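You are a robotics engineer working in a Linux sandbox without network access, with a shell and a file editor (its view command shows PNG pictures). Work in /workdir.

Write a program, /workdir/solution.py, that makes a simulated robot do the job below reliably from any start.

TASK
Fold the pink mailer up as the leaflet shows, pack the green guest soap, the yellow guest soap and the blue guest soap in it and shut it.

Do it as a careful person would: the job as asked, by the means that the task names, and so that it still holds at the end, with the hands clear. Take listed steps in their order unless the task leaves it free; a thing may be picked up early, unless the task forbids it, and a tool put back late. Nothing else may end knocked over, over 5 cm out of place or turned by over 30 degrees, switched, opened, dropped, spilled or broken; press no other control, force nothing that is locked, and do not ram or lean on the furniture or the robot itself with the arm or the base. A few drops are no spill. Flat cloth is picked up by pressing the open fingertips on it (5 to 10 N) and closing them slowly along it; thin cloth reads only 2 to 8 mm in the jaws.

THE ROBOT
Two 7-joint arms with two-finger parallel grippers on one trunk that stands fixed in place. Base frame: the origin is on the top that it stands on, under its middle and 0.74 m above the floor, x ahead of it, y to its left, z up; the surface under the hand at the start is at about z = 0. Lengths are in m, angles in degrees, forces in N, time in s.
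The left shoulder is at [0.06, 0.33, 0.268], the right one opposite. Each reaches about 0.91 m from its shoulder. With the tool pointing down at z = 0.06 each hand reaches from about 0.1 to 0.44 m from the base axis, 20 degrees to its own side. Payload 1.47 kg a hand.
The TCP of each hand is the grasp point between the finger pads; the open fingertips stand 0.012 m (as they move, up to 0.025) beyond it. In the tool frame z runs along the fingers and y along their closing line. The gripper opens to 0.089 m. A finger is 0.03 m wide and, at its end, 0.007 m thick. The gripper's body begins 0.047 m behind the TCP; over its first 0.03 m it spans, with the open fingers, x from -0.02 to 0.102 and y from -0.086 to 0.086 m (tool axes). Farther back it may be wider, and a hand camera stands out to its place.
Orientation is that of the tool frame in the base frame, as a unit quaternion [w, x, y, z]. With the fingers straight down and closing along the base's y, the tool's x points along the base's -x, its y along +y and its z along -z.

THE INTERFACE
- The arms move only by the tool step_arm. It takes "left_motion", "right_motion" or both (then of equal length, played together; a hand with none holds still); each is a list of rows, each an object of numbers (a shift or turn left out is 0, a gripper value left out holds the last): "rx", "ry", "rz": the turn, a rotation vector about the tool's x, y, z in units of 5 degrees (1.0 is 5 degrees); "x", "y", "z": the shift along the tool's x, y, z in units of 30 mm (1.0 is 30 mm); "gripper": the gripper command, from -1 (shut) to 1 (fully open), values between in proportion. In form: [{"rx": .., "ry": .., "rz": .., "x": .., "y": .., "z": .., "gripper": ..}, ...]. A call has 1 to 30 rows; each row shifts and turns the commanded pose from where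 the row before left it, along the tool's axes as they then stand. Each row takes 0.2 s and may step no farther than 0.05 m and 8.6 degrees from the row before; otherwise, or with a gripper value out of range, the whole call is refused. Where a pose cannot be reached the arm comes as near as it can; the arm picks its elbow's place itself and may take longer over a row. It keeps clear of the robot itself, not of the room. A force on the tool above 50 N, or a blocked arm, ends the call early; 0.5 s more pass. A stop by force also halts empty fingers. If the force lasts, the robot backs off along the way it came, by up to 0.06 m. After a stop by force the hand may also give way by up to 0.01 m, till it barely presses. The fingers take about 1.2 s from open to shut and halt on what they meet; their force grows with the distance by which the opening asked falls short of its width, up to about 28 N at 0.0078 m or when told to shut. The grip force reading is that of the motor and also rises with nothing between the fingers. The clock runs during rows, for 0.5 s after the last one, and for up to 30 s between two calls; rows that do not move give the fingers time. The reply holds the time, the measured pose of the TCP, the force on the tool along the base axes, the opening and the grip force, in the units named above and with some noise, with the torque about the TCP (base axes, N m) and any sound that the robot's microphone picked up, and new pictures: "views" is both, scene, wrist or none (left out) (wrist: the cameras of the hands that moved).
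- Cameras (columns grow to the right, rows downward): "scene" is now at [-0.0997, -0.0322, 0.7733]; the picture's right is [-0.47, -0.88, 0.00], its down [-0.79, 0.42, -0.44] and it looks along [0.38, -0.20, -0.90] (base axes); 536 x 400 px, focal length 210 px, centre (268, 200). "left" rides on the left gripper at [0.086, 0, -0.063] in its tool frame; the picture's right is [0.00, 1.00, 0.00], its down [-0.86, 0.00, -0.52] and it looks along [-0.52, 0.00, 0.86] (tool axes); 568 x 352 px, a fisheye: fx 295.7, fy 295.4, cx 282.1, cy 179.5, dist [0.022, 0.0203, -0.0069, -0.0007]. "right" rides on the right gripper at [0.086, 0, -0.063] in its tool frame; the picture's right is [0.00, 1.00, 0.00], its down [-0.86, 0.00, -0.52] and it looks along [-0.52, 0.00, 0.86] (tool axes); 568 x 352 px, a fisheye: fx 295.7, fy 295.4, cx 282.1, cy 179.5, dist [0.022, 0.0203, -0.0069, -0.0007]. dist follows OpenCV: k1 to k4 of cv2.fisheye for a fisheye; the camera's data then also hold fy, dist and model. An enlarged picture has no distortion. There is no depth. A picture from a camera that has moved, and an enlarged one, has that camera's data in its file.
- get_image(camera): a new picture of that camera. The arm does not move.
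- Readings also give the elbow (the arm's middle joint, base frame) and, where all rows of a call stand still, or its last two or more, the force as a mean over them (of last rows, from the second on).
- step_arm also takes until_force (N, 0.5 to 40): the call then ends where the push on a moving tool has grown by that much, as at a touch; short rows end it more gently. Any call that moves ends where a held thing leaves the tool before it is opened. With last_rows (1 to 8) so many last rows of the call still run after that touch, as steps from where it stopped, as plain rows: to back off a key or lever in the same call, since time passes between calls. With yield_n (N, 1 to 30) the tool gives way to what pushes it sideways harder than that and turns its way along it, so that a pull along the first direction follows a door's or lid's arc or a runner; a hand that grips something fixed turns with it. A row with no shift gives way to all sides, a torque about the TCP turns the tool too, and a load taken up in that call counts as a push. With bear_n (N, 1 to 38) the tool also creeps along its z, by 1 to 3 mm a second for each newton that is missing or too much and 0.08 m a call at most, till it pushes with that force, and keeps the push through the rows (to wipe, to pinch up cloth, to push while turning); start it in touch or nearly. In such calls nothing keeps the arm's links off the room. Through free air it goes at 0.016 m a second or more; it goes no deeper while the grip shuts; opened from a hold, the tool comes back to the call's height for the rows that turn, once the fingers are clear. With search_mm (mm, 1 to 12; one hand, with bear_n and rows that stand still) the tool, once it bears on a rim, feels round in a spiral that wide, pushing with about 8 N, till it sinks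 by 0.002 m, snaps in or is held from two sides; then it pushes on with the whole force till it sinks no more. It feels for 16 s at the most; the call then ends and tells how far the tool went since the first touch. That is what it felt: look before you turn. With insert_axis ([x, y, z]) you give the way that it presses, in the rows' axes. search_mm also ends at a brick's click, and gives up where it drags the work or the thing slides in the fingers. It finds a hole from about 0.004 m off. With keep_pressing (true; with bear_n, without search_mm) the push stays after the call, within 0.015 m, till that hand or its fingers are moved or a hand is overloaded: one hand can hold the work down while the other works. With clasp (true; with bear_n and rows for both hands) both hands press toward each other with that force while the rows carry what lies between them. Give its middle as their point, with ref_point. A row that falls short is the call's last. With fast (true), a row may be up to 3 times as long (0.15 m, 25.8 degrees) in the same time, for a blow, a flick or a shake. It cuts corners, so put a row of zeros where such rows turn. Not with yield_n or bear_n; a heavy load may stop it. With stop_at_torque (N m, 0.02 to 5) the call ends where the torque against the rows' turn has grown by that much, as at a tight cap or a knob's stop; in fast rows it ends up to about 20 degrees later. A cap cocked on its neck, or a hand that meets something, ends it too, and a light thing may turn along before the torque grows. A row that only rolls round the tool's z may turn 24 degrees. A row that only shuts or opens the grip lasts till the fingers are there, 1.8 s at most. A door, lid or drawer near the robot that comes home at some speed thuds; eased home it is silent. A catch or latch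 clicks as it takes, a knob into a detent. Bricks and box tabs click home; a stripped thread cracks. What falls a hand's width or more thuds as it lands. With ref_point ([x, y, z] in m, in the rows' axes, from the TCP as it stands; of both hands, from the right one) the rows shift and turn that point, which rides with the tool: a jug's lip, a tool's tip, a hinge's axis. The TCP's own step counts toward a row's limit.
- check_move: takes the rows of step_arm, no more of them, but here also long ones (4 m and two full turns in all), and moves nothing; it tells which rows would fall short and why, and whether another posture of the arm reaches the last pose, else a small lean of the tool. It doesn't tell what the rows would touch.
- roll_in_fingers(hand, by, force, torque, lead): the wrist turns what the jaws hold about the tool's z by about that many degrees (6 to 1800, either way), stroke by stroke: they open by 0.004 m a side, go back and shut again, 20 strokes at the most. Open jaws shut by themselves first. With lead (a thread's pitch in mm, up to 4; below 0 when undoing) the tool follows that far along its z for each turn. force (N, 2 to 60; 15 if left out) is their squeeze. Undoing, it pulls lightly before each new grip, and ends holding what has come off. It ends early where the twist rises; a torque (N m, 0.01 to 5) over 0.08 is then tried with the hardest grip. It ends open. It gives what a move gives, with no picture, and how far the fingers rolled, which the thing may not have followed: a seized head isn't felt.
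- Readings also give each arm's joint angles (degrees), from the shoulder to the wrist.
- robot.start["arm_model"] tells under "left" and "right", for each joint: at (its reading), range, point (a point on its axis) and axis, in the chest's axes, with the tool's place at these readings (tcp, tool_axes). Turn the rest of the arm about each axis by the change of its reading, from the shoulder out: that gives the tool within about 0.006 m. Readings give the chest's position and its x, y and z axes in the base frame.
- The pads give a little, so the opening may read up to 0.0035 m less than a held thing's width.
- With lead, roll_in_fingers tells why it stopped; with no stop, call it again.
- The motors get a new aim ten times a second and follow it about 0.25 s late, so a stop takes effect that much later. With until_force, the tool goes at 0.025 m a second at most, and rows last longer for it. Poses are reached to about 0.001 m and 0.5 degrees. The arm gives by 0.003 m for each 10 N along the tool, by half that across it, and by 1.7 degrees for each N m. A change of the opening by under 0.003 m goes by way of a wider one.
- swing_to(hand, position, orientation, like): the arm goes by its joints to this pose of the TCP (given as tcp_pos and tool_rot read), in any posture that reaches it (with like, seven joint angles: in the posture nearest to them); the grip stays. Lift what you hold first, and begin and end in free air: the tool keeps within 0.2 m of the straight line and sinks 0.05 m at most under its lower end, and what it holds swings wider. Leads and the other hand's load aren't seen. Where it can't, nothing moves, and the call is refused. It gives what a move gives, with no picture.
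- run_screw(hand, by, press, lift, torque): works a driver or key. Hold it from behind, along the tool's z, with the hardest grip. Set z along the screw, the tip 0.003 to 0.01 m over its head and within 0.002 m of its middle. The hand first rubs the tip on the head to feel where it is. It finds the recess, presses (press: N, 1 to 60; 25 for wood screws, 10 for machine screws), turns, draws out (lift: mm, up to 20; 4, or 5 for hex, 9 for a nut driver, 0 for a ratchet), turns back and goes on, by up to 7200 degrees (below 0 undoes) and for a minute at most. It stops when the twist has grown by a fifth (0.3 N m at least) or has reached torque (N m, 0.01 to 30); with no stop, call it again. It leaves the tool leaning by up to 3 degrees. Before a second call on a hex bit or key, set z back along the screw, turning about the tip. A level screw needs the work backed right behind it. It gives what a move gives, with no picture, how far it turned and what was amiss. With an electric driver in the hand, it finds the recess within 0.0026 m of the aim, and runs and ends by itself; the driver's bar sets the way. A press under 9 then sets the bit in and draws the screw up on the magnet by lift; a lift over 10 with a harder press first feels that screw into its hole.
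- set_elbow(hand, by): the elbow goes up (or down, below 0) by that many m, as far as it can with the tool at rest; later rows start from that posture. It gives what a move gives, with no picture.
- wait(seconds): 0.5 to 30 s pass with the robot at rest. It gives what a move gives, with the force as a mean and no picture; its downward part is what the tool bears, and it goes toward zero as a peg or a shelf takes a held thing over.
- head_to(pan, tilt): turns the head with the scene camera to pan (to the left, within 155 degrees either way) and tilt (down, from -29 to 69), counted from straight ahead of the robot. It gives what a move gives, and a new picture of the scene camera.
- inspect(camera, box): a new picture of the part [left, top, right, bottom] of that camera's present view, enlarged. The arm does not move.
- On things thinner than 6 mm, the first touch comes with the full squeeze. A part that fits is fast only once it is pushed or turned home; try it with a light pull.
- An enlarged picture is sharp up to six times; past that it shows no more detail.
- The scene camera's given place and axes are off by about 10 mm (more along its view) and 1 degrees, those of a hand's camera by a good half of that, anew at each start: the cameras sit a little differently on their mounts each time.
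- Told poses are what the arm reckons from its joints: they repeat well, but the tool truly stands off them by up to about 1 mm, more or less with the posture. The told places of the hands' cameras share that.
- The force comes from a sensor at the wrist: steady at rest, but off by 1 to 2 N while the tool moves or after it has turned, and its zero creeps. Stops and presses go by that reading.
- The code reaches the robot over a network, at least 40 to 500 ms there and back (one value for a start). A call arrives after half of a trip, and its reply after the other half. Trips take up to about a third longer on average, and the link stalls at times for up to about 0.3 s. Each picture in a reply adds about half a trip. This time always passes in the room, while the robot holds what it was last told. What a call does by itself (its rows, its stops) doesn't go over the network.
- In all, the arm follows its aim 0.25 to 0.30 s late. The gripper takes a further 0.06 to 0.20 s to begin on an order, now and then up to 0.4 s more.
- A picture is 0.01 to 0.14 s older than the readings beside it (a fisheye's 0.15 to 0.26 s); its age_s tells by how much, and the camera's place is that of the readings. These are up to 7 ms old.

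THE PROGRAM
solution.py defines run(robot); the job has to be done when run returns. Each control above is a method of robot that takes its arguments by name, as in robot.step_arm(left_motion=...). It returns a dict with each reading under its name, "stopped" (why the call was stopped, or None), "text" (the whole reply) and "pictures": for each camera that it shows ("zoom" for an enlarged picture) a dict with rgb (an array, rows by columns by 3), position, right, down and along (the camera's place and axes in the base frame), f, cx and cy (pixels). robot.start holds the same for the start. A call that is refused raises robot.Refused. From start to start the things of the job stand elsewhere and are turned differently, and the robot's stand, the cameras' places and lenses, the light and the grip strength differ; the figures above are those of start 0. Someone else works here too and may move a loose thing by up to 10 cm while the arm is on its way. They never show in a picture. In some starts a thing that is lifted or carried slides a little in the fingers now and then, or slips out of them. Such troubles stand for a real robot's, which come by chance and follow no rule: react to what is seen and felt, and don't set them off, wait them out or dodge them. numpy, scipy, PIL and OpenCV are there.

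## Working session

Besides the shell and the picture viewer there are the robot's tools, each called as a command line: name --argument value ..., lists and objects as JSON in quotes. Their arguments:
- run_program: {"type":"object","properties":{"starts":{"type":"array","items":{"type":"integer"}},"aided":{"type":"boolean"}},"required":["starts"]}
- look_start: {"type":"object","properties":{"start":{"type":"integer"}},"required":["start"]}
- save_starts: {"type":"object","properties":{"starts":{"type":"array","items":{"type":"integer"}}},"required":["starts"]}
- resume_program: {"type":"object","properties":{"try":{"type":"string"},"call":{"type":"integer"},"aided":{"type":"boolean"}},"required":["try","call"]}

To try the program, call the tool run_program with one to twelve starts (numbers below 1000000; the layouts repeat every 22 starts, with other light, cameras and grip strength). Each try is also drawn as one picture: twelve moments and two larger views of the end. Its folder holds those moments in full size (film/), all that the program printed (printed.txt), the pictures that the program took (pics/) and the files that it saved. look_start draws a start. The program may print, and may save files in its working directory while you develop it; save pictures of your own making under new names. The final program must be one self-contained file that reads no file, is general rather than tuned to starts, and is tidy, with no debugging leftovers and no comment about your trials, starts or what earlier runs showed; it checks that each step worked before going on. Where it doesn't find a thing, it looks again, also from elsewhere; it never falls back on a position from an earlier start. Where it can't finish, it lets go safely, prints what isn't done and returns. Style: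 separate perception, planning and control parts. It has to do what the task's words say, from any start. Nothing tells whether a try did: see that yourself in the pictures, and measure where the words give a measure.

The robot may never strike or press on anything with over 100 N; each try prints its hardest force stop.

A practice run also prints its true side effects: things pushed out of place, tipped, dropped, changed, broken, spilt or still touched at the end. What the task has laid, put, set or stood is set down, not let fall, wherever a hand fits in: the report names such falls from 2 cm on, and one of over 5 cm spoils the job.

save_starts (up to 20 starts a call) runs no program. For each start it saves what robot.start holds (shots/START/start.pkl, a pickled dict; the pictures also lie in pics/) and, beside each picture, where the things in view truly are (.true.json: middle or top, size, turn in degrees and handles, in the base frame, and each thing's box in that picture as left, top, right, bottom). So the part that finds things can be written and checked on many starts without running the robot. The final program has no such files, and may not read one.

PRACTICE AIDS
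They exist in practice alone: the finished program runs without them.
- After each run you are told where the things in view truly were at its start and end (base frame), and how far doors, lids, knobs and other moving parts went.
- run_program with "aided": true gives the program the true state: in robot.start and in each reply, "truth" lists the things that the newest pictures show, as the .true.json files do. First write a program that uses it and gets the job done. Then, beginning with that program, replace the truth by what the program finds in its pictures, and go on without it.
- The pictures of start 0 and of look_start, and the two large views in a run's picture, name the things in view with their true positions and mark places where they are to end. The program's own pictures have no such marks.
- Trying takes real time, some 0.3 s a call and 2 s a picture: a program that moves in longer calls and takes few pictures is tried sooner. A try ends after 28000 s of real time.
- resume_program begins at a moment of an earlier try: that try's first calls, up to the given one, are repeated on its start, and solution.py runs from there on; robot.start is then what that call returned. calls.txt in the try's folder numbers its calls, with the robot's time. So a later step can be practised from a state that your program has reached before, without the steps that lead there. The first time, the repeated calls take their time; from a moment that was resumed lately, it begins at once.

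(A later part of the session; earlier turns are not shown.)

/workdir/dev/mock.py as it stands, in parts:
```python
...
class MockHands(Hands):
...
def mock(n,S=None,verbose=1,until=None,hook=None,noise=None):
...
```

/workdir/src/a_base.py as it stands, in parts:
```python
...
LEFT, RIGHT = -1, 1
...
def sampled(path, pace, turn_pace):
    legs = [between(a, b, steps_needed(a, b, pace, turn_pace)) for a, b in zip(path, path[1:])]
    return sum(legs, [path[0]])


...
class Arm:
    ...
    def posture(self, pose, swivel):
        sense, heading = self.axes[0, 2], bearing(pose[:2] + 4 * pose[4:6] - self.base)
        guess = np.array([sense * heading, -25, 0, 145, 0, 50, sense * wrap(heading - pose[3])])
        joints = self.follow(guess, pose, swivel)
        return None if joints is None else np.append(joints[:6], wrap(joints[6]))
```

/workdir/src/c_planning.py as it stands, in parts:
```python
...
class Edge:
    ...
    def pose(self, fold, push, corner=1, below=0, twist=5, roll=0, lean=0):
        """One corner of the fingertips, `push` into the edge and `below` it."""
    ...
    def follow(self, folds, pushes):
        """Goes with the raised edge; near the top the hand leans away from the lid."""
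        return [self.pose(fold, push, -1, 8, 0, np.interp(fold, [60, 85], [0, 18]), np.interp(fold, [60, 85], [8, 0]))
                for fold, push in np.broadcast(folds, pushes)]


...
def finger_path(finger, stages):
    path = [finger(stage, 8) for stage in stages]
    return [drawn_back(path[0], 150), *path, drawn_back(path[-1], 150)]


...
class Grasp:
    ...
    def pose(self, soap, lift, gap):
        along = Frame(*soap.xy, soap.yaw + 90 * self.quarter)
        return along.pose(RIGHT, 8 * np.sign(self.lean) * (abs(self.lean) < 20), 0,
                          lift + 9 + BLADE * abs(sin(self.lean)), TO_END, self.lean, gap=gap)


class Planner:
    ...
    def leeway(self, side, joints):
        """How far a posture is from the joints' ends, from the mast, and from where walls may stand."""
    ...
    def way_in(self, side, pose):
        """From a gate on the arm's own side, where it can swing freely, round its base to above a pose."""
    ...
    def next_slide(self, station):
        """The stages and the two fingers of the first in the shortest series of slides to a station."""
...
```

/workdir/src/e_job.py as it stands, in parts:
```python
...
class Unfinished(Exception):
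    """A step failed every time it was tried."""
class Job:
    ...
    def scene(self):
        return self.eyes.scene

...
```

```bash
cd /workdir && cat dev/mock.py; cat /tmp/t3.py; cat dev/shim.py; cat dev/b.sh dev/s.sh dev/l.sh
```

```text
exec(open('/workdir/dev/pv.py').read())
for f in sorted(glob.glob('/workdir/src/[de]*.py')): exec(compile(open(f).read(),f,'exec'))
import json
from scipy.spatial.distance import cdist
def truth(n):
    T={}
    for f in glob.glob('/workdir/shots/%d/pics/*.true.json'%n):
        for t in json.load(open(f))['things']: T[t['name']]=t
    return T
def real_scene(n):
    for f in sorted(glob.glob('/workdir/runs/*/survey.pkl'))[::-1]:
        d=f.rsplit('/',1)[0]
        if int(d.split('start')[1])%22==n and glob.glob(d+'/00[23]?_look.pkl'):
            return load(sorted(glob.glob(d+'/00[23]?_look.pkl'))[0])[1]
    return load_sc(n,'p')[0]
def links(arm,j):
    tcp,tool,pts,_=arm.forward(j); c=[pts[1],pts[3],pts[5],tcp-tool[:,2]*130]
    return np.vstack([np.linspace(a,b,14) for a,b in zip(c,c[1:])]),tcp,tool
def body(arm,j,gap):
    L,tcp,tool=links(arm,j); hand_points(np.r_[np.zeros(6),gap]); H=HAND_SHAPES[round(gap)]; H=H[H[:,2]>-160]
    return np.vstack([L,tcp+tool[:,2]*finger_reach(gap)+H@tool.T]),np.r_[np.full(14,50),np.full(14,42),np.full(14,38),np.zeros(len(H))]
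class MockHands(Hands):
    def __init__(s,P,start):
        s.P=P; s.last=start; s.aim={q:Hands.measured(s,q,WIDE) for q in NAME}; s.J={q:np.array(start[NAME[q]+'_joint angles']) for q in NAME}; s.busy=LEFT; s.notes=[]
    heard=property(lambda s:'click',lambda s,v:None)
    def joints(s,side): return s.J[side]
    def apart(s):
        (a,ra),(b,rb)=[body(s.P.arms[q],s.J[q],s.aim[q][6]) for q in NAME]; return (cdist(a,b)-ra[:,None]-rb).min()
    def swing(s,side,pose,joints):
        s.aim[side]=pose; d=[]; l=[]; z=[]
        for j in np.linspace(s.J[side],joints,14): s.J[side]=j; d.append(s.apart()); l.append(s.P.leeway(side,j))
        s.notes.append(('S'+NAME[side][0],min(d),min(l)))
    def move(s,paths,pace=35,alarms=6):
        rows=s._timed(paths,max(pace,25)); s.busy=min(paths); d=[1e3]; l=[1e3]
        for k in range(len(rows[min(rows)])):
            for q in rows:
                s.aim[q]=rows[q][k]; j=s.P.arms[q].follow(s.J[q],rows[q][k]); l.append(s.P.leeway(q,j))
                if j is None: raise Trouble('mock: out of reach')
                s.J[q]=j
            if k%3==0 or k==len(rows[q])-1: d.append(s.apart())
        if s.notes and s.notes[-1][0]=='m': o=s.notes.pop(); d.append(o[1]); l.append(o[2])
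        s.notes.append(('m',min(d),min(l)))
    def settle(s,*a): pass
    def wait(s,*a): pass
    def gap(s,side): return s.aim[side][6]
    def measured(s,side,gap=None): return s.aim[side]
    def press(s,side,*a): s.move({side:at_height(s.aim[side],2)})
    def bear(s,side,way,force): s.move({side:at_height(s.aim[side],0)}); return 3
    def pinch(s,side,t): s.grip(side,0)
    def holds(s,*a): return True
    def set_down(s,side,path,width):
        Hands.set_down(s,side,path,width); S=s.P.scene; c=s.eyes.colour; so=S.soaps[c]
        t=Frame(*path[-1][:2],so.yaw+path[-1][3]-path[0][3]); S.soaps[c]=Frame(*t.placed(-so.local(path[0][:2])),t.yaw)
class MockEyes:
    def __init__(s,S): s.S=S; s.scene=None; s.noise=None
    def turn_head(s): pass
    def all_views(s): return []
    def survey(s,v): s.scene=s.S
    def look(s,e):
        if s.noise: e=s.noise(s.scene.mailer,e)
        s.scene.mailer=e; return True
    def confirm(s,c): pass
    def confirm_soap(s,cam,c): s.colour=c; return s.scene.soaps[c]
def mock(n,S=None,verbose=1,until=None,hook=None,noise=None):
    start=pickle.load(open(f'/workdir/shots/{n}/start.pkl','rb'))
    class R: pass
    R.start=start; J=Job(R); J.hands=MockHands(J.planner,start); J.eyes=J.hands.eyes=MockEyes(S or real_scene(n)); real=J.attempt; J.acts=[]
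    def attempt(action,*a):
        if action.__name__==until: raise Unfinished('until')
        J.hands.notes=[]; t=time.process_time(); J.eyes.noise=noise if action.__name__=='push' else None; real(action,*a); N=J.hands.notes; M=J.mailer
        J.acts.append((action.__name__,min([x[1] for x in N if x[0]!='m']+[999]),min([x[1] for x in N]+[999]),min([x[2] for x in N]+[999]),time.process_time()-t))
        if hook: hook(J,action.__name__)
        if not N: raise Unfinished("idle "+action.__name__)
        if verbose: print('%-10s (%.0f,%.0f,%.0f) %.0fs'%(action.__name__,*M.xy,wrap(M.yaw),time.process_time()-t),' '.join('%s%.0f'%x[:2]+('/%.0f'%x[2] if x[2]<5 else '') for x in N[-14:]),flush=True)
    J.attempt=attempt; J.end='done'
    try: J.run()
    except Unfinished as e: J.end=str(e)
    return J
def show(J,a): pass
if __name__=='__main__' and sys.argv[0].endswith('mock.py'): print(mock(int(sys.argv[1])).end)
exec(open('dev/mock.py').read())
ns=Planner.next_slide
def f(P,st):
    r=ns(P,st); print('      ',[(*np.round(g.args[0]).tolist(),*g.args[1:],g(r[0][0],0)[:2].round().tolist(),g(r[0][-1],0)[:2].round().tolist()) for g in r[1].values() if len(g.args)>1].__repr__().replace('.0','')); return r
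Planner.next_slide=f
for n in map(int,sys.argv[1:]):
    print('==',n); J=mock(n,until='raise_lid'); print(J.end)

# ---------------------------------------------------------------- DEV SHIM
import pickle, time, zlib, os, traceback
np.set_printoptions(suppress=True, linewidth=200, precision=1)
LOG = open('log.txt', 'w')
def log(*a): print(*a, file=LOG, flush=True)
def key_name(k): return 'pink mailer ' + ({'front': 'front wall', 'back': 'back wall', 'lid': 'lid', 'tuck': 'tuck flap', 'bottom': 'x'}[k] if isinstance(k, str) else NAME[k[1]] + ' ' + {'outer': 'outer wall', 'top': 'wall top', 'inner': 'inner wall', 'wing': 'lid wing'}.get(k[0], k[0]))
def ab(k): return k[0].upper() if isinstance(k, str) else NAME[k[1]][0] + ''.join(w[0] for w in k[0].split()).upper()
def fmt(M): return '(%.0f,%.0f,%.1f) ' % (*M.xy, M.yaw) + ' '.join('%s=%.0f' % (ab(k), v) for k, v in M.folds.items() if abs(v) > 1.5)
def truth_mailer(T, old):
    m = T.get('pink mailer')
    K = {'pink mailer back wall': (0, 51.5), 'pink mailer front wall': (0, -51.5), 'pink mailer right outer wall': (103.2, 0), 'pink mailer left outer wall': (-103.2, 0)}
    P = [(K[n], T[n]['pivot']) for n in K if n in T] + ([((0, 0), m['centre'])] if m else [])
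    for s in NAME:
        o = T.get('pink mailer %s outer wall' % NAME[s]); i = T.get('pink mailer %s inner wall' % NAME[s])
        if o: P.append(((s * (103.2 + 26.5 * cos(o['now'])), 0), o['centre']))
        if i and i['centre'][2] < 0.003: P += [((s * 163.2, 0), i['pivot']), ((s * 188.7, 0), i['centre'])]
    A = np.array([p[0] for p in P], float); Q = np.array([p[1][:2] for p in P]) * 1000; a = A - A.mean(0); q = Q - Q.mean(0)
    yaw = math.degrees(math.atan2((a[:, 0] * q[:, 1] - a[:, 1] * q[:, 0]).sum(), (a * q).sum()))
    return Mailer(*(Q.mean(0) - spin(yaw) @ A.mean(0)), yaw, {k: T[key_name(k)]['now'] if key_name(k) in T else old.folds[k] for k in PANELS})
def truth_soaps(T): return {c: Frame(*np.array(T[c + ' guest soap']['centre'][:2]) * 1000, T[c + ' guest soap']['yaw']) for c in SOAPS if c + ' guest soap' in T}
def flat_m(M): return (*M.xy, M.yaw, dict(M.folds))
def flat_s(S): return {c: (*f.xy, f.yaw) for c, f in S.items()}
class Dbg:
    def __init__(s, robot, state):
        s.r = robot; s.start = dict(robot.start); s.Refused = robot.Refused; s.n = 0; s.T = {}; s.pics = []
        if state: s.start['arm_model'] = state['arm_model']; s.n = state['n']
    def __getattr__(s, name):
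        def f(**k):
            s.n += 1
            try: r = getattr(s.r, name)(**k)
            except s.Refused as e: log('  #%d REFUSED' % s.n, name, str(e)[:200]); raise
            s.T.update({t['name']: t for t in r.get('truth', [])})
            for c, p in (r.get('pictures') or {}).items():
                p = dict(p); p['png'] = cv2.imencode('.png', p.pop('rgb'))[1].tobytes(); s.pics.append((k.get('camera', c), p))
            ex = [l for l in r['text'].split('\n') if not l.startswith(('t:', 'left_', 'right_', 'chest', 'head pan', 'stops so far', 'hardest', 'taken', 'truth')) and 'joints allow' not in l and 'as much as was asked' not in l]
            if name in ('step_arm', 'swing_to', 'wait'):
                H = s.job.hands; keep = H.last; H.last = r; B = s.job.scene.mailer if s.job.scene else Frame(0, 0, 0)
                log('  #%d' % s.n, name[:5], 't%.0f' % r['t'], ' '.join('%s%s F%s g%.1f' % (NAME[q][0], B.local(H.measured(q)[:3]).round(1).tolist(), np.r_[spin(-B.yaw) @ H.force(q)[:2], H.force(q)[2]].round().astype(int).tolist(), H.gap(q)) for q in NAME).replace(', ', ','), ' | '.join(ex)[:240]); H.last = keep
            return r
        return f
def dump(job, kind, before, **more):
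    R = job.hands.robot; S = job.scene
    state = dict(n=R.n, arm_model=R.start['arm_model'], errors=job.eyes.errors, mailer=flat_m(S.mailer), soaps=flat_s(S.soaps), latched=job.latched, set_down=job.set_down, aim=job.hands.aim,
                 extra={k: v for k, v in job.__dict__.items() if k not in ('hands', 'eyes', 'planner', 'expected')})
    pickle.dump(dict(kind=kind, act=R.act, before=before, pics=R.pics, truth=R.T, state=state, **more), open('%04d_%s.pkl' % (R.n, kind), 'wb')); R.pics = []
def wrap_eye(name):
    real = getattr(Eyes, name, None)
    def f(self, *a):
        job = JOB; R = job.hands.robot; R.T = {}; R.pics = []; S = self.scene; before = (flat_m(S.mailer), flat_s(S.soaps)); t = time.process_time(); out = None
        try:
            if TRUTH or not real:
                if name == 'look': self.all_views(); out = True; S.mailer = truth_mailer(R.T, a[0]); S.soaps.update(truth_soaps(R.T))
                else: self.picture(a[0])
                if name == 'confirm_soap':
                    out = truth_soaps(R.T)[a[1]]; out.yaw = S.soaps[a[1]].yaw + (out.yaw - S.soaps[a[1]].yaw + 90) % 180 - 90
                    if out.off(S.soaps[a[1]], 30) > 20: S.soaps[a[1]] = out; raise Trouble('soap moved')
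            else:
                out = real(self, *a)
            return out
        finally:
            if name == 'look':
                log('LOOK #%d' % R.n, fmt(S.mailer), '%.1fs' % (time.process_time() - t), {c[0]: np.r_[f.xy, f.yaw].round().astype(int).tolist() for c, f in S.soaps.items()})
                if R.T and not TRUTH: log('TRUE     ', fmt(truth_mailer(R.T, S.mailer)), {c[0]: np.r_[f.xy, f.yaw].round().astype(int).tolist() for c, f in truth_soaps(R.T).items()})
            dump(job, name, before, args=[flat_m(x) if isinstance(x, Mailer) else x for x in a])
    setattr(Eyes, name, f)
for name in ('look', 'confirm', 'confirm_soap'): wrap_eye(name)
_attempt = Job.attempt
def attempt(self, action, *a):
    R = self.hands.robot; R.act = action.__name__; log('ACT #%d' % R.n, R.act, [x.xy.round().tolist() if isinstance(x, Frame) else x for x in a])
    COUNT[R.act] = COUNT.get(R.act, 0) + 1
    if STOP and COUNT.get(STOP[0], 0) >= STOP[1] or sum(COUNT.values()) > MOST: raise Unfinished('dev stop')
    def act(*a):
        try: return action(*a)
        except Trouble as e: log('TROUBLE', e, [(f.name, f.lineno) for f in traceback.extract_tb(e.__traceback__)][1:]); raise
    act.__name__ = action.__name__
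    return _attempt(self, act, *a)
Job.attempt = attempt; COUNT = {}
_survey = Eyes.survey
def survey(self, views):
    R = JOB.hands.robot
    try: _survey(self, views)
    finally: pickle.dump(dict(pics=R.pics, truth=R.T, table=self.scene and self.scene.table.__dict__, blank=self.scene and flat_m(self.scene.mailer), arm_model=R.start['arm_model']), open('survey.pkl', 'wb'))
    log('SURVEY', fmt(self.scene.mailer), self.scene.table.low, self.scene.table.high)
Eyes.survey = survey
_init = Job.__init__
def init(self, robot):
    global JOB
    state = RESUME and pickle.load(open(RESUME, 'rb'))['state']
    R = Dbg(robot, state); R.job = JOB = self; _init(self, R)
    if state:
        sv = pickle.load(open(os.path.dirname(RESUME) + '/survey.pkl', 'rb')); pickle.dump(sv, open('survey.pkl', 'wb'))
        tb = Table.__new__(Table); tb.__dict__ = sv['table']; E = self.eyes; E.errors = state['errors']; E.scene = Scene(tb, Mailer(*state['mailer'])); E.scene.soaps = {c: Frame(*v) for c, v in state['soaps'].items()}
        p = dict(sv['pics'][0][1]); p['rgb'] = cv2.imdecode(np.frombuffer(p['png'], np.uint8), 1); E.overview = E._view('scene', p)
        def pc(p): p = dict(p); p['rgb'] = cv2.imdecode(np.frombuffer(p['png'], np.uint8), 1); return p
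        V = [E._view(c, pc(p)) for c, p in sv['pics'][-4:-1]]; blank = Mailer(*sv['blank']) if 'blank' in sv else truth_mailer(sv['truth'], Mailer(0, 0, 0)); E.backdrops = [(v, blank) for v in V]
        self.__dict__.update(state['extra']); self.hands.aim = state['aim']; self.planner.lay_out(E.scene); R.act = "resume"; D = pickle.load(open(RESUME, "rb")); E.scene.mailer = Mailer(*D["before"][0]); E.look(Mailer(*D["args"][0]))
Job.__init__ = init
_run = run
def run(robot):
    try: _run(robot)
    except Exception: traceback.print_exc(file=LOG); print(traceback.format_exc()[-600:]); LOG.flush()
    if STOP or MOST < 200: robot.head_to(pan=150, tilt=-20)
_step = Job.step
def step(self, name, *a, **k):
    global FROM
    if FROM and FROM not in name: self.steps_done = self.__dict__.get("steps_done", []) + [name]
    if name in self.__dict__.setdefault("steps_done", []): return
    FROM = None; _step(self, name, *a, **k); self.steps_done = self.steps_done + [name]
Job.step = step
if 'main' in globals(): Job.run = main
def snap(job, cams=('scene',)):
    for c in cams:
        if c == 'scene': job.eyes.close_up(job.mailer)
        else: job.eyes.picture(c)
    if job.hands.robot.T: log('TRUE     ', fmt(truth_mailer(job.hands.robot.T, job.mailer)))
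#!/bin/bash
# usage: dev/b.sh "TRUTH=1; RESUME='runs/..../0123_look.pkl'; STOP=('fold_ears',1)"
cd /workdir; cat src/*.py > solution.py
echo "
TRUTH=0; FROM=None; RESUME=None; STOP=None; MOST=200
$1
RESUME = RESUME and '/workdir/' + RESUME" >> solution.py
cat dev/shim.py >> solution.py
python3 -c "import ast;ast.parse(open('solution.py').read())"
#!/bin/bash
# one-line summary per start of a run
for d in /workdir/runs/$1*; do echo "== $(basename $d)"; grep '^ACT\|^TROUBLE' $d/log.txt | awk '/^ACT/{if($3==p)n++; else{if(p)printf "%s%s ",p,(n>1?"x"n:""); p=$3;n=1}} /^TROUBLE/{s=$0; sub(/ \[\(.*/,"",s); printf "<%s: %s> ",p,substr(s,9,70)} END{print p (n>1?"x"n:"")}' | sed 's/ carry / /g; s/fold_/f_/g'; grep '^  #' $d/log.txt | grep -v 'left the tool' | sed -E 's/^  (#[0-9]+).* g[0-9.]+ /\1 /' | awk 'NF>1' | grep -v 'heard: click$' | cut -c1-110 | head -${2:-6}; done
#!/bin/bash
# usage: l.sh RUN  [from to]
f=$(ls -d /workdir/runs/$1*|head -1)/log.txt
if [ -z "$2" ]; then grep -v '^  #' $f | sed "s/ [0-9.]*s {.*//; s/ {.*//" | sed -E "s/ [lr]([FB]E|O|T|I)=(8[4-9]|9[0-4])\\b//g" | cut -c1-220; grep "stopped\\|REFUSED\\|short" $f | grep -v TROUBLE | sed "s/; the commanded.*//" | cut -c1-260 | head -20
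else awk -v a=$2 -v b=$3 '{n=$0; sub(/^[^#]*#/,"",n); n+=0; if(n>=a&&n<=b) print}' $f | sed "s/ [0-9.]*s {.*//" | cut -c1-220; fi
```

```bash
cd /workdir && timeout 500 python3 /tmp/t3.py 3 5 12 2>&1 | cut -c1-260
```

```text
== 3
survey     (145,171,92) 0s m291/-335 Sl117/-335 Sr140/-9 Sl310 Sr151 Sl151 Sr250 Sl303 Sr338
       [(147, -77, 180, 90, 22, [204, 327], [196, 123]), (-147, -77, 0, -90, 0, [229, 21], [402, -105])]
clasp      (245,-37,130) 8s Sl380 m418 Sr421 m203/-145 Sl434 Sr369/-145
       [(147, -77, 180, 90, -12, [214, 138], [109, 115]), (-147, -77, 0, 90, 0, [402, -105], [393, -1])]
clasp      (223,-21,160) 1s Sl380 m280 Sr254 m144 Sl352 Sr352
       [(-80, -104, 90, -90, 32, [325, 60], [152, 98]), (-55, 250, 270, -90, -32, [175, -277], [369, -199])]
clasp      (172,-30,-140) 1s Sr380 m423 Sl446 m264 Sl404 Sr380
       [(-88, 223, 0, 90, 0, [387, -141], [328, 104]), (88, 223, 180, 90, -22, [235, -252], [316, -84])]
clasp      (105,10,-90) 0s Sr377 m414 Sl431 m84 Sl429 Sr377
until
== 5
survey     (142,-133,71) 0s m277/-355 Sl277/-8 Sr403/-355 Sl310 Sr151 Sl151 Sr250 Sl303 Sr338
       [(147, -77, 180, -90, 0, [263, -12], [236, 118]), (-147, -77, 0, -90, -32, [154, -299], [330, -174])]
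clasp      (216,-52,110) 6s Sr380 m421 Sl435 m204 Sl407 Sr380
       [(147, -77, 180, 90, -12, [247, 122], [111, 115]), (-147, -77, 0, 90, 0, [341, -170], [395, -1])]
clasp      (225,-21,160) 1s Sl380 m283 Sr260 m137/-0 Sl345 Sr345
       [(-80, -104, 90, -90, 32, [327, 60], [155, 98]), (-55, 250, 270, -90, -32, [178, -277], [371, -199])]
clasp      (174,-30,-140) 1s Sr380 m423 Sl447 m264 Sl404 Sr380
       [(-88, 223, 0, 90, 0, [389, -141], [330, 84]), (88, 223, 180, 90, -22, [237, -252], [318, -104])]
clasp      (107,-10,-90) 0s Sr377 m414 Sl432 m84 Sl431 Sr377
until
== 12
survey     (156,151,-59) 0s m371/-356 Sl192/-355 Sr208/2 Sl310 Sr151 Sl151 Sr250 Sl303 Sr338
       [(-136, 165, 0, 90, 22, [213, 352], [245, 227]), (136, 165, 180, 90, 22, [381, 121], [318, -48])]
clasp      (119,61,-80) 3s Sl380 m417 Sr422 m181/2 Sl411 Sr374
       [(-88, 223, 0, -90, 0, [322, 192], [323, 104]), (88, 223, 180, 90, 0, [355, 7], [323, -84])]
clasp      (100,10,-90) 0s Sl374 m353 Sr321 m84 Sl392 Sr374
until
```

```bash
cd /workdir && cat src/b_perception.py
```

```text
# ======================================================================================================
# Perception: from pictures to the mailer, the soaps and the free table
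# ======================================================================================================

def ramp(values, zero, one):
    return np.clip((values - zero) / (one - zero), 0, 1)


def lookup(image, pixels):
    """The image's values at any array of (column, row) places; zero outside it."""
    return ndimage.map_coordinates(image, [pixels[..., 1], pixels[..., 0]], order=1)


class View:
    """One picture with its camera, and maps of its colours; hues count from that of the green mat."""

    def __init__(self, camera, picture):
        self.camera = camera
        self.told_place = np.array(picture["position"]) * 1000
        self.told_axes = np.array([picture["right"], picture["down"], picture["along"]])
        self.told_focal = np.array([picture["f"], picture.get("fy", picture["f"])])
        self.centre = np.array([picture["cx"], picture["cy"]]) - 0.5
        self.fisheye = picture["dist"] if picture.get("model") == "fisheye" else None
        self.correct(np.zeros(7))

        red, green, blue = np.moveaxis(cv2.GaussianBlur(np.float32(picture["rgb"]), (0, 0), 0.7) + 4, 2, 0)
        warm, cold = np.log(red / green), np.log(blue / green)
        greenish = (warm < -0.15) & (green > 30)
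        mat_hue = (np.median(warm[greenish]), np.median(cold[greenish])) if greenish.mean() > 0.02 else (-0.38, -0.06)
        warm, cold, light = warm - mat_hue[0], cold - mat_hue[1], (red + green + blue) / 3
        lit, bright = ramp(light, 20, 32), ramp(light, 40, 60)
        self.mat = lit * ramp(warm, 0.24, 0.14) * ramp(abs(cold), 0.15, 0.09)
        self.pink = lit * ramp(warm, 0.54, 0.66) * ramp(cold, -0.12, -0.03)
        self.paper = bright * ramp(abs(warm - 0.43), 0.18, 0.11) * ramp(abs(cold + 0.07), 0.16, 0.09)
        self.wrapper = {
            "green": bright * ramp(cold, -0.07, -0.15) * ramp(abs(warm - 0.2), 0.2, 0.12),
            "yellow": bright * ramp(cold, -0.17, -0.3) * ramp(warm, 0.26, 0.36),
            "blue": bright * ramp(cold, 0.03, 0.1) * ramp(abs(warm - 0.22), 0.2, 0.12)}
        self.card = 1.3 * self.pink - 0.7 * self.mat - 0.3 * ramp(light, 35, 60)
        self.telling = np.ones_like(self.card)
        self.redness = red * math.exp(-mat_hue[0] - 0.42) + 0.5 * blue * math.exp(-mat_hue[1]) - 1.5 * green

    def correct(self, error):
        """Takes in how the camera sits off its told place (3), is turned (3) and magnifies (1, per cent)."""
        self.place = self.told_place + error[:3] @ self.told_axes
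        self.axes = turn(error[3:6]) @ self.told_axes
        self.focal = self.told_focal * (1 + error[6] / 100)

    def projection(self):
        return np.array([[self.focal[0], 0, self.centre[0]], [0, self.focal[1], self.centre[1]], [0, 0, 1]]) @ self.axes

    def discount(self, earlier, blank):
        """Sets aside what was pink and no part of the blank in an earlier view from here, as the leaflet's drawings."""
        beside = cv2.dilate(silhouette(earlier, blank.panel_frames()), np.ones((11, 11))) == 0
        decoys = cv2.dilate(np.float32(beside & (earlier.pink > 0.5)), np.ones((3, 3)))
        self.telling = 1 - cv2.warpPerspective(decoys, self.projection() @ np.linalg.inv(earlier.projection()),
                                               self.card.shape[::-1])
        self.card = np.minimum(self.card, self.telling)

    def pixels(self, points):
        seen = (points - self.place) @ self.axes.T
        if self.fisheye is None:
            scale = 1 / np.maximum(seen[..., 2], 1)
        else:
            radius = np.hypot(seen[..., 0], seen[..., 1]) + 1e-9
            angle = np.minimum(np.arctan2(radius, seen[..., 2]), 1.5)
            scale = angle * np.polyval([*self.fisheye[::-1], 1], angle ** 2) / radius
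        return self.centre + self.focal * seen[..., :2] * scale[..., None]


def outline_marks(outline, spacing=8):
    """Evenly spaced points on an outline, and each again a little way along it."""
    marks = []
    for a, b in zip(outline, np.roll(outline, -1, 0)):
        length = np.linalg.norm(b - a)
        count = int(length / spacing)
        marks += [[a + (b - a) * ((k + 0.5) / count + step / length) for step in (0, 1)] for k in range(count)]
    return np.array(marks)


MARKS = {name: outline_marks(panel[3]) for name, panel in PANELS.items()}


def outlines(frames):
    return [PANELS[name][3] @ axes[:, :2].T + origin for name, (axes, origin) in frames.items()]


def silhouette(view, frames):
    corners = outlines(frames)
    pixels = np.int32(view.pixels(np.vstack(corners)) * 16)
    mask = np.zeros(view.pink.shape, np.uint8)
    for polygon in np.split(pixels, np.cumsum(list(map(len, corners)))[:-1]):
        cv2.fillPoly(mask, [polygon], 1, shift=4)
    return mask


def overlap(views, mailer):
    """How well the mailer's silhouette covers pink and nothing else."""
    frames = mailer.panel_frames()
    masks = [silhouette(view, frames) for view in views]
    return sum(cv2.mean(view.card, mask)[0] * cv2.countNonZero(mask) for view, mask in zip(views, masks))


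def is_recognised(views, mailer):
    """Whether the silhouette covers mostly pink, and hardly any of the mat."""
    masks = [silhouette(view, mailer.panel_frames()) > 0 for view in views]
    pink, mat = np.hstack([[(view.pink * view.telling)[mask], view.mat[mask]] for view, mask in zip(views, masks)])
    return len(pink) > 2000 and pink.mean() > 0.55 and mat.mean() < 0.06


def climb(score, values, steps, rounds):
    """Pattern search for the values that score best, halving the steps each round."""
    values, best = np.array(values, float), score(values)
    for scale in 0.5 ** np.arange(rounds):
        moved = True
        while moved:
            moved = False
            for step in np.vstack([np.diag(steps), -np.diag(steps)]) * scale:
                while (trial := score(values + step)) > best:
                    values, best, moved = values + step, trial, True
    return best, values


class Contour:
    """Where a view shows the edges of the mailer's silhouette, looked for within `reach` pixels."""

    def __init__(self, view, mailer, reach):
        self.view, frames = view, mailer.panel_frames()
        marks = self._marks(frames, 0)
        along = marks[:, 1] - marks[:, 0]
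        normals = along[:, ::-1] * [1, -1] / (np.linalg.norm(along, axis=1, keepdims=True) + 1e-9)

        def across(image, offsets):
            return lookup(image, marks[:, None, 0] + normals[:, None] * np.asarray(offsets)[..., None])

        covered = across(np.float32(silhouette(view, frames)), [-5, -2.5, 2.5, 5])
        before, behind = covered[:, :2].max(1), covered[:, 2:].max(1)
        normals[behind > before] *= -1
        self.faces = np.sign(((self._marks(frames, 1) - marks)[:, 0] * normals).sum(1))[:, None, None]
        offsets = np.arange(-reach - 2, reach + 2.1, 0.5)
        fall = across(view.redness, offsets - 1) - across(view.redness, offsets + 1)
        border = across(view.pink, offsets - 2.5) * (1 - across(view.pink, offsets + 2.5)) > 0.5
        border &= across(view.telling, offsets - 1) * across(view.telling, offsets + 4) > 0.5
        peak = np.argmax(fall * border * (1 - 0.5 * (offsets / (reach + 2)) ** 2), 1)
        top = fall[np.arange(len(peak)), peak][:, None]
        weights = np.maximum(fall - top / 2, 0) * (abs(offsets - offsets[peak][:, None]) <= 2) + 1e-9
        found = (weights * offsets).sum(1) / weights.sum(1)
        self.kept = (np.minimum(before, behind) < 0.1) & border[np.arange(len(peak)), peak] & (top[:, 0] > 3)
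        self.normals, self.found = normals[self.kept], (marks[:, 0] + normals * found[:, None])[self.kept]

    def _marks(self, frames, faces):
        """The pixels of the marks on the card's inner (1) or outer (-1) face."""
        points = np.vstack([MARKS[name] @ axes[:, :2].T + origin for name, (axes, origin) in frames.items()])
        inward = np.repeat([axes[:, 2] for axes, _ in frames.values()], list(map(len, MARKS.values())), 0)
        return self.view.pixels(points + HALF_CARD * faces * inward[:, None])

    def misses(self, frames):
        return ((self._marks(frames, self.faces)[self.kept, 0] - self.found) * self.normals).sum(1)


def fit_contours(views, build, values, spreads, reaches):
    """Fits the values, from which `build` makes a mailer, to the contours; `spreads` say how far each may be off."""
    prior = values = np.array(values, float)
    for reach in reaches:
        mailer = build(values)
        contours = [Contour(view, mailer, reach) for view in views]

        def misses(trial):
            frames = build(trial).panel_frames()
            return np.concatenate([contour.misses(frames) for contour in contours])

        start = misses(values)
        slopes = np.transpose([misses(values + step) - start for step in np.diag(spreads) / 100]) * 100
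        change = np.zeros(len(values))
        for _ in range(5):
            weights = 1 / (1 + ((start + slopes @ change) / (0.25 * reach)) ** 2)
            change = np.linalg.solve(slopes.T * weights @ slopes + 2 * np.eye(len(values)),
                                     -slopes.T @ (weights * start) - 2 * (values - prior) / spreads)
        values = values + change * spreads
    return values


def find_flat_blank(views):
    """The flat blank's rough place, with no hint."""
    def blank(values):
        return Mailer(*(values[:2] - spin(values[2]) @ [0, 55]), values[2])

    tries = [climb(lambda values: overlap(views, blank(values)), [150, 0, yaw], [48, 48, 16], 4)
             for yaw in range(0, 360, 45)]
    return blank(max(tries, key=lambda one: one[0])[1])


def place_mailer(views, mailer):
    """The score and the mailer, folded as it is, at the place nearby that matches best."""
    score, place = climb(lambda values: overlap(views, Mailer(*values, mailer.folds)),
                         [*mailer.xy, mailer.yaw], [24, 24, 8], 4)
    return score, Mailer(*place, mailer.folds)


def search_mailer(views, shapes, spots):
    """The mailer's rough place: near where one of its possible shapes lies, or at any of the spots."""
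    guesses = [shape.moved(place) for shape in shapes for place in shapes]
    elsewhere = [Mailer(*spot, shapes[0].yaw, shapes[0].folds) for spot in spots]
    starts = [max(group, key=lambda guess: overlap(views, guess)) for group in (guesses, elsewhere)]
    return max((place_mailer(views, start) for start in starts), key=lambda found: found[0])[1]


def read_folds(views, before, expected):
    """The mailer's exact place and folds after an action that may or may not have come to what was expected."""
    loose = [name for name in PANELS if expected.folds[name] != before.folds[name] or name == "lid"]

    def score(mailer):
        surprises = {name: min(abs(fold - expected.folds[name]), abs(fold - before.folds[name]) + 15)
                     for name, fold in mailer.folds.items()}
        return overlap(views, mailer) - sum(3 * by + 200 * (name not in loose) for name, by in surprises.items() if by)

    def scan(mailer, names):
        for name in names:
            folds = [mailer.folds[name], expected.folds[name], before.folds[name], *range(-6, 121, 12)]
            for step in (6, 3, 1.5, 0):
                mailer = max((mailer.folded({name: fold}) for fold in folds), key=score)
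                folds = mailer.folds[name] + np.array([0, -step, step])
        return place_mailer(views, mailer)[1]

    def build(values):
        return Mailer(*values[:3], zip(creased, values[3:]))

    mailer = scan(max((scan(shape, loose) for shape in (expected, before)), key=score), list(PANELS)[1:])
    creased = [name for name in PANELS if abs(mailer.folds[name]) > 3.5 or name == "lid"]
    sure = [name not in (*loose, "front", "back") and mailer.folds[name] == before.folds[name] for name in creased]
    return build(fit_contours(views, build, [*mailer.xy, mailer.yaw, *map(mailer.folds.get, creased)],
                              np.array([8, 8, 3, *np.where(sure, 1.5, 6)]), (5, 3, 3)))


def calibrate(views, blank):
    """Finds each camera's mounting error from views of the flat blank from several sides."""
    cameras = sorted({view.camera for view in views})

    def errors(values):
        return dict(zip(cameras, np.reshape(values[3:], (-1, 7))))

    def build(values):
        for view in views:
            view.correct(errors(values)[view.camera])
        return Mailer(*values[:3])

    spreads = [[12, 12, 20, 1.2, 1.2, 1.2, 0.5] if camera == "scene" else [7, 7, 10, 0.7, 0.7, 0.7, 0.5]
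               for camera in cameras]
    values = fit_contours(views, build, [*blank.xy, blank.yaw] + [0] * 7 * len(cameras),
                          np.concatenate([[50, 50, 20], *spreads]), (16, 12, 8, 5, 3, 3))
    return errors(values), build(values)


def find_soap(views, colour, spots):
    """The soap of that colour near one of the spots, by its two coloured ends and the paper band between them."""
    length, width, height = SOAP_SIZE
    top = np.array([[(x, y, height) for x in xs for y in np.linspace(-20, 20, 7)]
                    for xs in ((-32, -26, -20, -15), (15, 20, 26, 32), (-9, -3, 3, 9))])
    rim = outline_marks(np.array([(1, 1), (1, -1), (-1, -1), (-1, 1)]) * [length / 2 + 3, width / 2 + 3])[:, 0]
    around = np.array([[(*mark, z) for mark in rim] for z in (0, height)])
    best = (0.45, None)
    for view in views:
        wrapper = view.wrapper[colour]
        either = np.minimum(wrapper + view.paper, 1)

        def score(values):
            on, off = (view.pixels(Frame(*values).placed(points)) for points in (top, around))
            parts = [*lookup(wrapper, on[:2]).mean(1), lookup(view.paper, on[2]).mean()]
            return (min(parts) + np.mean(parts) + lookup(either, on).mean()) / 3 - lookup(either, off).min(0).mean() / 2

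        pixels = view.pixels(np.column_stack([spots, np.full(len(spots), height)]))
        blur = 12 * view.focal[0] / view.place[2]
        likely = lookup(cv2.GaussianBlur(wrapper, (0, 0), blur) * cv2.GaussianBlur(view.paper, (0, 0), blur), pixels)
        for _ in range(4):
            if likely.max() < 0.05:
                break
            spot = spots[likely.argmax()]
            likely[np.linalg.norm(spots - spot, axis=1) < 50] = 0
            for start in sorted(([*spot, yaw] for yaw in range(0, 180, 15)), key=score)[-4:]:
                value, found = climb(score, start, [4, 4, 8], 4)
                if value > best[0]:
                    best = value, Frame(*found)
    return best[1]


class Table:
    """A map of the table from above: how far the mat reaches, and where other things stand on it."""

    CELL, CORNER, SHAPE = 4, np.array([-400, -1000]), (280, 500)
    CELLS = CORNER + CELL * np.moveaxis(np.indices(SHAPE), 0, -1)

    def __init__(self, views, blank):
        points = np.dstack([self.CELLS, np.zeros(self.SHAPE)])
        self.bare = np.any([ndimage.binary_opening(lookup(view.mat, view.pixels(points)) > 0.5) for view in views], 0)
        near = np.linalg.norm(self.CELLS - blank.xy, axis=2) < 300
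        self.bare[near] |= blank.distance(points[near]) < 8
        patches = ndimage.label(ndimage.binary_opening(self.bare, iterations=2))[0]
        mat = patches == 1 + np.argmax(np.bincount(patches.ravel())[1:])
        outline = cv2.boxPoints(cv2.minAreaRect(np.float32(self.CELLS[mat])))
        self.low, self.high = np.sort(outline, 0)[1:3]
        self.inset = -outline_distance(self.CELLS.reshape(-1, 2), outline).reshape(self.SHAPE)
        self.mark_things([])

    def mark_things(self, soaps):
        """Whatever hides the mat and is not known is a thing; a deep one may rise like the leaning leaflet."""
        things = ~self.bare & (self.inset > 25)
        for place, radius in [(post, 100) for post in POSTS] + [(soap.xy, 60) for soap in soaps]:
            things &= np.linalg.norm(self.CELLS - place, axis=2) > radius
        things = ndimage.binary_opening(things, np.ones((4, 4)))
        outside, nearest = ndimage.distance_transform_edt(~things, self.CELL, return_indices=True)
        self.to_thing = outside - ndimage.distance_transform_edt(things, self.CELL)
        depth = ndimage.distance_transform_edt(things, (self.CELL, 1000))
        self.height = np.clip(2 * ndimage.maximum_filter(depth, (1, 15)), 65, 280)[tuple(nearest)]

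    def at(self, layer, points):
        cells = (np.asarray(points)[..., :2] - self.CORNER) / self.CELL
        return ndimage.map_coordinates(layer, cells.reshape(-1, 2).T, order=1, mode="nearest").reshape(cells.shape[:-1])

    def spares_edge(self, path):
        """Whether fingertips on that path never catch on the table's far edge; leaning outward, they ride up on it."""
        inset = self.at(self.inset, path)
        least, (outward, sideways) = np.minimum.accumulate(inset), np.array(path)[:, 4:6].T
        return ((least > 0) | (inset < np.maximum(least, -42) + 1) | (outward > 0.5 * abs(sideways) + 0.1)).all()

    def free_spots(self, spacing):
        every = np.s_[::spacing // self.CELL, ::spacing // self.CELL]
        return self.CELLS[every][np.minimum(self.inset, self.to_thing)[every] > 20]

    def free_ahead(self, y, half_width):
        """The x at which the first thing stands in a lane straight ahead."""
        x = self.CELLS[..., 0]
        return x[(self.to_thing < 0) & (x > 250) & (abs(self.CELLS[..., 1] - y) <= half_width)].min(initial=1000) - 2


class Scene:
    """All that is known of the things: the table's map, the mailer and the soaps by colour."""

    def __init__(self, table, mailer):
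        self.table, self.mailer, self.soaps = table, mailer, {}

    def room_around(self, points):
        """How near each point comes to the mast, the arms' bases and the strange things on the table."""
        x, y, z = np.moveaxis(points, -1, 0)
        mast, base = np.hypot(x, y), np.hypot(x - POSTS[1, 0], abs(y) - POSTS[1, 1])
        table = self.table
        return np.min([mast - 18, np.maximum(mast - 51, z - 80),
                       np.max([abs(x - 30) - 55, abs(y) - 25, abs(z - 90) - 12], 0),
                       base - 66, np.maximum(base - 115, abs(z - 270) - 80),
                       np.maximum(table.at(table.to_thing, points), (z - table.at(table.height, points)) / 2)], 0)

    def to_soaps(self, points, but=None):
        others = [soap_distance(soap, points) for colour, soap in self.soaps.items() if colour != but]
        return np.min(others + [np.full(points.shape[:-1], 1000)], 0)


class Eyes:
    """Takes the pictures and keeps the scene up to date."""

    def __init__(self, call):
        self.call, self.errors, self.scene = call, {}, None
        self.overview, self.backdrops = None, []

    def _view(self, camera, picture):
        view = View(camera, picture)
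        view.correct(self.errors.get(camera, np.zeros(7)))
        for earlier, blank in self.backdrops:
            if np.linalg.norm(view.place - earlier.place) < 5:
                view.discount(earlier, blank)
        return view

    def picture(self, camera):
        return self._view(camera, self.call("get_image", camera=camera)["pictures"][camera])

    def turn_head(self):
        self.overview = self._view("scene", self.call("head_to", pan=0, tilt=69)["pictures"]["scene"])

    def close_up(self, *mailers):
        """The part of the scene camera's view where the mailer may be, enlarged."""
        corners = self.overview.pixels(np.vstack([part for mailer in mailers for part in outlines(mailer.panel_frames())]))
        size = np.array(self.overview.pink.shape[::-1]) - 1
        half = size / 2 * min(1, ((np.ptp(corners, axis=0) + 0.22 * self.overview.focal) / size).max())
        middle = np.clip((corners.min(0) + corners.max(0)) / 2, half, size - half)
        box = np.int32([middle - half, middle + half]).ravel().tolist()
        return self._view("scene", self.call("inspect", camera="scene", box=box)["pictures"]["zoom"])

    def all_views(self):
        return [self.picture(camera) for camera in (*NAME.values(), "scene")]

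    def survey(self, views):
        """From several rounds of views: the cameras' errors, the blank, the soaps and the table's map."""
        blank = find_flat_blank(views[-3:])
        sharp = [view for view in views if view.camera != "scene"] + [self.close_up(blank)]
        self.errors, blank = calibrate(sharp, blank)
        for view in views:
            view.correct(self.errors[view.camera])
        self.scene, self.backdrops = Scene(Table(views, blank), blank), [(view, blank) for view in views[-3:]]
        self.find_soaps(sharp)
        self.scene.table.mark_things(self.scene.soaps.values())

    def find_soaps(self, views):
        """Looks for every soap all over the mat."""
        table = self.scene.table
        for colour in SOAPS:
            soap = find_soap(views, colour, table.CELLS[table.inset > 8])
            if soap and table.at(table.inset, soap.xy) > 8:
                self.scene.soaps[colour] = soap

    def look(self, expected):
        """Finds the mailer and the soaps anew; tells whether the mailer was recognised."""
        views, shapes = self.all_views(), (expected, self.scene.mailer)
        place = search_mailer(views, shapes, self.scene.table.free_spots(64))
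        expected, before = (shape.moved(place) for shape in shapes)
        sharp = views[:2] + [self.close_up(before, expected)]
        found = read_folds(sharp, before, expected)
        self.find_soaps(sharp)
        if is_recognised(sharp, found):
            self.scene.mailer = found
        return self.scene.mailer is found

    def confirm(self, camera):
        """A last glance before a hand lands: the mailer must still be where it was."""
        views, mailer = [self.picture(camera)], self.scene.mailer
        score, found = place_mailer(views, mailer)
        if found.off(mailer) > 12 and overlap(views, mailer) < 0.9 * score:
            raise Trouble("the mailer is no longer where it was")

    def confirm_soap(self, camera, colour):
        """The soap as seen from right above it."""
        soap = self.scene.soaps.pop(colour)
        found = find_soap([self.picture(camera)], colour, soap.xy + block_points((-11, 11), (-11, 11)))
        if found:
            found.yaw = soap.yaw + wrap(2 * (found.yaw - soap.yaw)) / 2
            self.scene.soaps[colour] = found
        if not found or found.off(soap, 35) > 16:
            raise Trouble(f"the {colour} soap is no longer where it was")
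        return found
```

```bash
cd /workdir && cat > /tmp/t4.py <<'EOF'
exec(open('dev/mock.py').read())
mv=MockHands.move
def move(s,paths,pace=35,alarms=6):
    mv(s,paths,pace,alarms)
    if RIGHT in paths: print('  R',s.aim[RIGHT].round().tolist(),s.J[RIGHT].round().tolist(),round(s.P.leeway(RIGHT,s.J[RIGHT])))
MockHands.move=move
sw=MockHands.swing
def swing(s,side,pose,j):
    sw(s,side,pose,j)
    if side==RIGHT: print(' SW',pose.round().tolist(),j.round().tolist())
MockHands.swing=swing
def hook(J,a):
    if a=='clasp': raise Unfinished('x')
J=mock(3,hook=hook)
EOF
python3 /tmp/t4.py 2>&1 | sed 's/\.0//g' | cut -c1-200
```

```text
  R [387, 53, 330, 180, 0, 0, 89] [45, 5, 5, 92, -0, 83, -130] 64
 SW [300, -330, 330, 0, -0, 20, 0] [-7, -46, 17, 134, -8, 93, 5]
 SW [260, -130, 290, -80, 0, 0, 0] [-11, -53, 35, 134, 27, 92, 93]
 SW [310, -200, 250, 160, 10, -12, 0] [-9, -36, 19, 139, 24, 85, -159]
 SW [305, -240, 330, 0, -5, -12, 0] [-22, -53, 17, 137, 26, 92, -10]
survey     (145,171,92) 0s m291/-335 Sl117/-335 Sr140/-9 Sl310 Sr151 Sl151 Sr250 Sl303 Sr338
 SW [336, -281, 250, -51, 0, 0, 0] [-14, -42, 18, 143, 12, 78, 48]
  R [229, 13, 250, 2, 0, 0, 0] [9, -28, 46, 127, 20, 74, 43] 79
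  R [229, 13, 50, 2, 0, 0, 0] [-5, -1, 69, 146, 2, 34, 60] 101
  R [229, 13, 10, 2, 0, 0, 0] [0, 14, 60, 146, -25, 29, 80] 101
  R [229, 13, -2, 2, 0, 0, 0] [4, 17, 56, 146, -30, 28, 83] 107
  R [229, 13, -2, 2, 0, 0, 0] [4, 17, 56, 146, -30, 28, 83] 107
  R [229, 23, -2, 2, 0, 0, 0] [6, 18, 54, 144, -31, 29, 85] 111
  R [401, -103, -2, 40, 0, 0, 0] [-26, 24, 56, 139, -38, 33, 21] 34
  R [408, -111, -2, 40, 0, 0, 0] [-27, 24, 56, 139, -38, 33, 20] 31
  R [408, -111, 150, 40, 0, 0, 0] [-79, 18, 115, 134, -20, 56, 8] 2
  R [408, -111, 250, 40, 0, 0, 0] [-83, 25, 125, 122, -21, 74, 10] -22
  R [336, -281, 250, 18, 0, 0, 0] [-113, 56, 141, 141, -31, 88, 26] -145
 SW [305, -240, 330, 0, -5, -12, 0] [-22, -53, 17, 137, 26, 92, -10]
```

```bash
cd /workdir && cat > /tmp/t5.py <<'EOF'
exec(open('dev/mock.py').read())
J=mock(3,until='clasp',verbose=0); P=J.planner
print(P.low,P.high,J.scene.table.low,J.scene.table.high)
stages,f=P.next_slide(P.stations['flat']); side=RIGHT; path=finger_path(f[side],stages); arm=P.arms[side]
full=P.way_in(side, path[0]) + path + P.way_in(side, path[-1])[::-1]
for pace in ((90,25),(45,15),(35,7),(15,5)):
  for sw in (20,0,40,30,55,-20):
    poses=sampled(full,*pace); j=arm.posture(poses[0],sw); L=[]; JJ=[]
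    for p in poses:
        j=arm.follow(j,p); L.append(P.leeway(side,j)); JJ.append(j)
    JJ=np.array(JJ); print(pace,sw,len(poses),round(min(L)),JJ[-1].round(),JJ[:,2].max().round())
EOF
python3 /tmp/t5.py 2>&1 | cut -c1-200
```

```text
[-260. -481.] [590. 881.] [-376. -456.] [280. 856.]
(90, 25) 20 27 39 [-32. -48.  31. 142.  22.  82. -32.] 80.0
(90, 25) 0 27 23 [ -6. -41.  12. 143.   8.  77. -16.] 30.0
(90, 25) 40 27 22 [-44. -54.  37. 141.  29.  86. -39.] 107.0
(90, 25) 30 27 83 [-33. -48.  31. 142.  23.  82. -32.] 124.0
(90, 25) 55 27 -25 [-68. -72.  45. 139.  43. 102. -57.] 93.0
(90, 25) -20 27 -47 [ 28. -41. -13. 143.  -9.  77.   2.] 1.0
(45, 15) 20 40 -145 [-113.   56.  141.  141.  -31.   88.   26.] 141.0
(45, 15) 0 40 23 [ -3. -41.  10. 143.   7.  77. -15.] 30.0
(45, 15) 40 40 20 [-46. -55.  38. 141.  30.  87. -41.] 107.0
(45, 15) 30 40 82 [-32. -48.  31. 142.  22.  82. -32.] 124.0
(45, 15) 55 40 -25 [-68. -72.  45. 139.  43. 102. -57.] 93.0
(45, 15) -20 40 -47 [ 26. -41. -13. 143.  -8.  77.   1.] 1.0
(35, 7) 20 44 -145 [-113.   56.  141.  141.  -31.   88.   26.] 141.0
(35, 7) 0 44 23 [ -3. -40.  10. 143.   6.  77. -15.] 30.0
(35, 7) 40 44 20 [-46. -55.  38. 141.  31.  88. -41.] 107.0
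(35, 7) 30 44 82 [-32. -48.  30. 142.  22.  82. -31.] 124.0
(35, 7) 55 44 -25 [-68. -72.  45. 139.  43. 102. -57.] 93.0
(35, 7) -20 44 -47 [ 26. -41. -12. 143.  -8.  77.   1.] 1.0
(15, 5) 20 92 -145 [-113.   56.  141.  141.  -31.   88.   26.] 141.0
(15, 5) 0 92 23 [ -1. -40.   9. 143.   6.  77. -14.] 30.0
(15, 5) 40 92 18 [-47. -56.  39. 141.  31.  88. -42.] 106.0
(15, 5) 30 92 82 [-33. -48.  31. 142.  23.  82. -32.] 123.0
(15, 5) 55 92 -25 [-68. -72.  45. 139.  44. 102. -57.] 93.0
(15, 5) -20 92 -47 [ 26. -41. -12. 143.  -8.  77.   1.] 1.0
```

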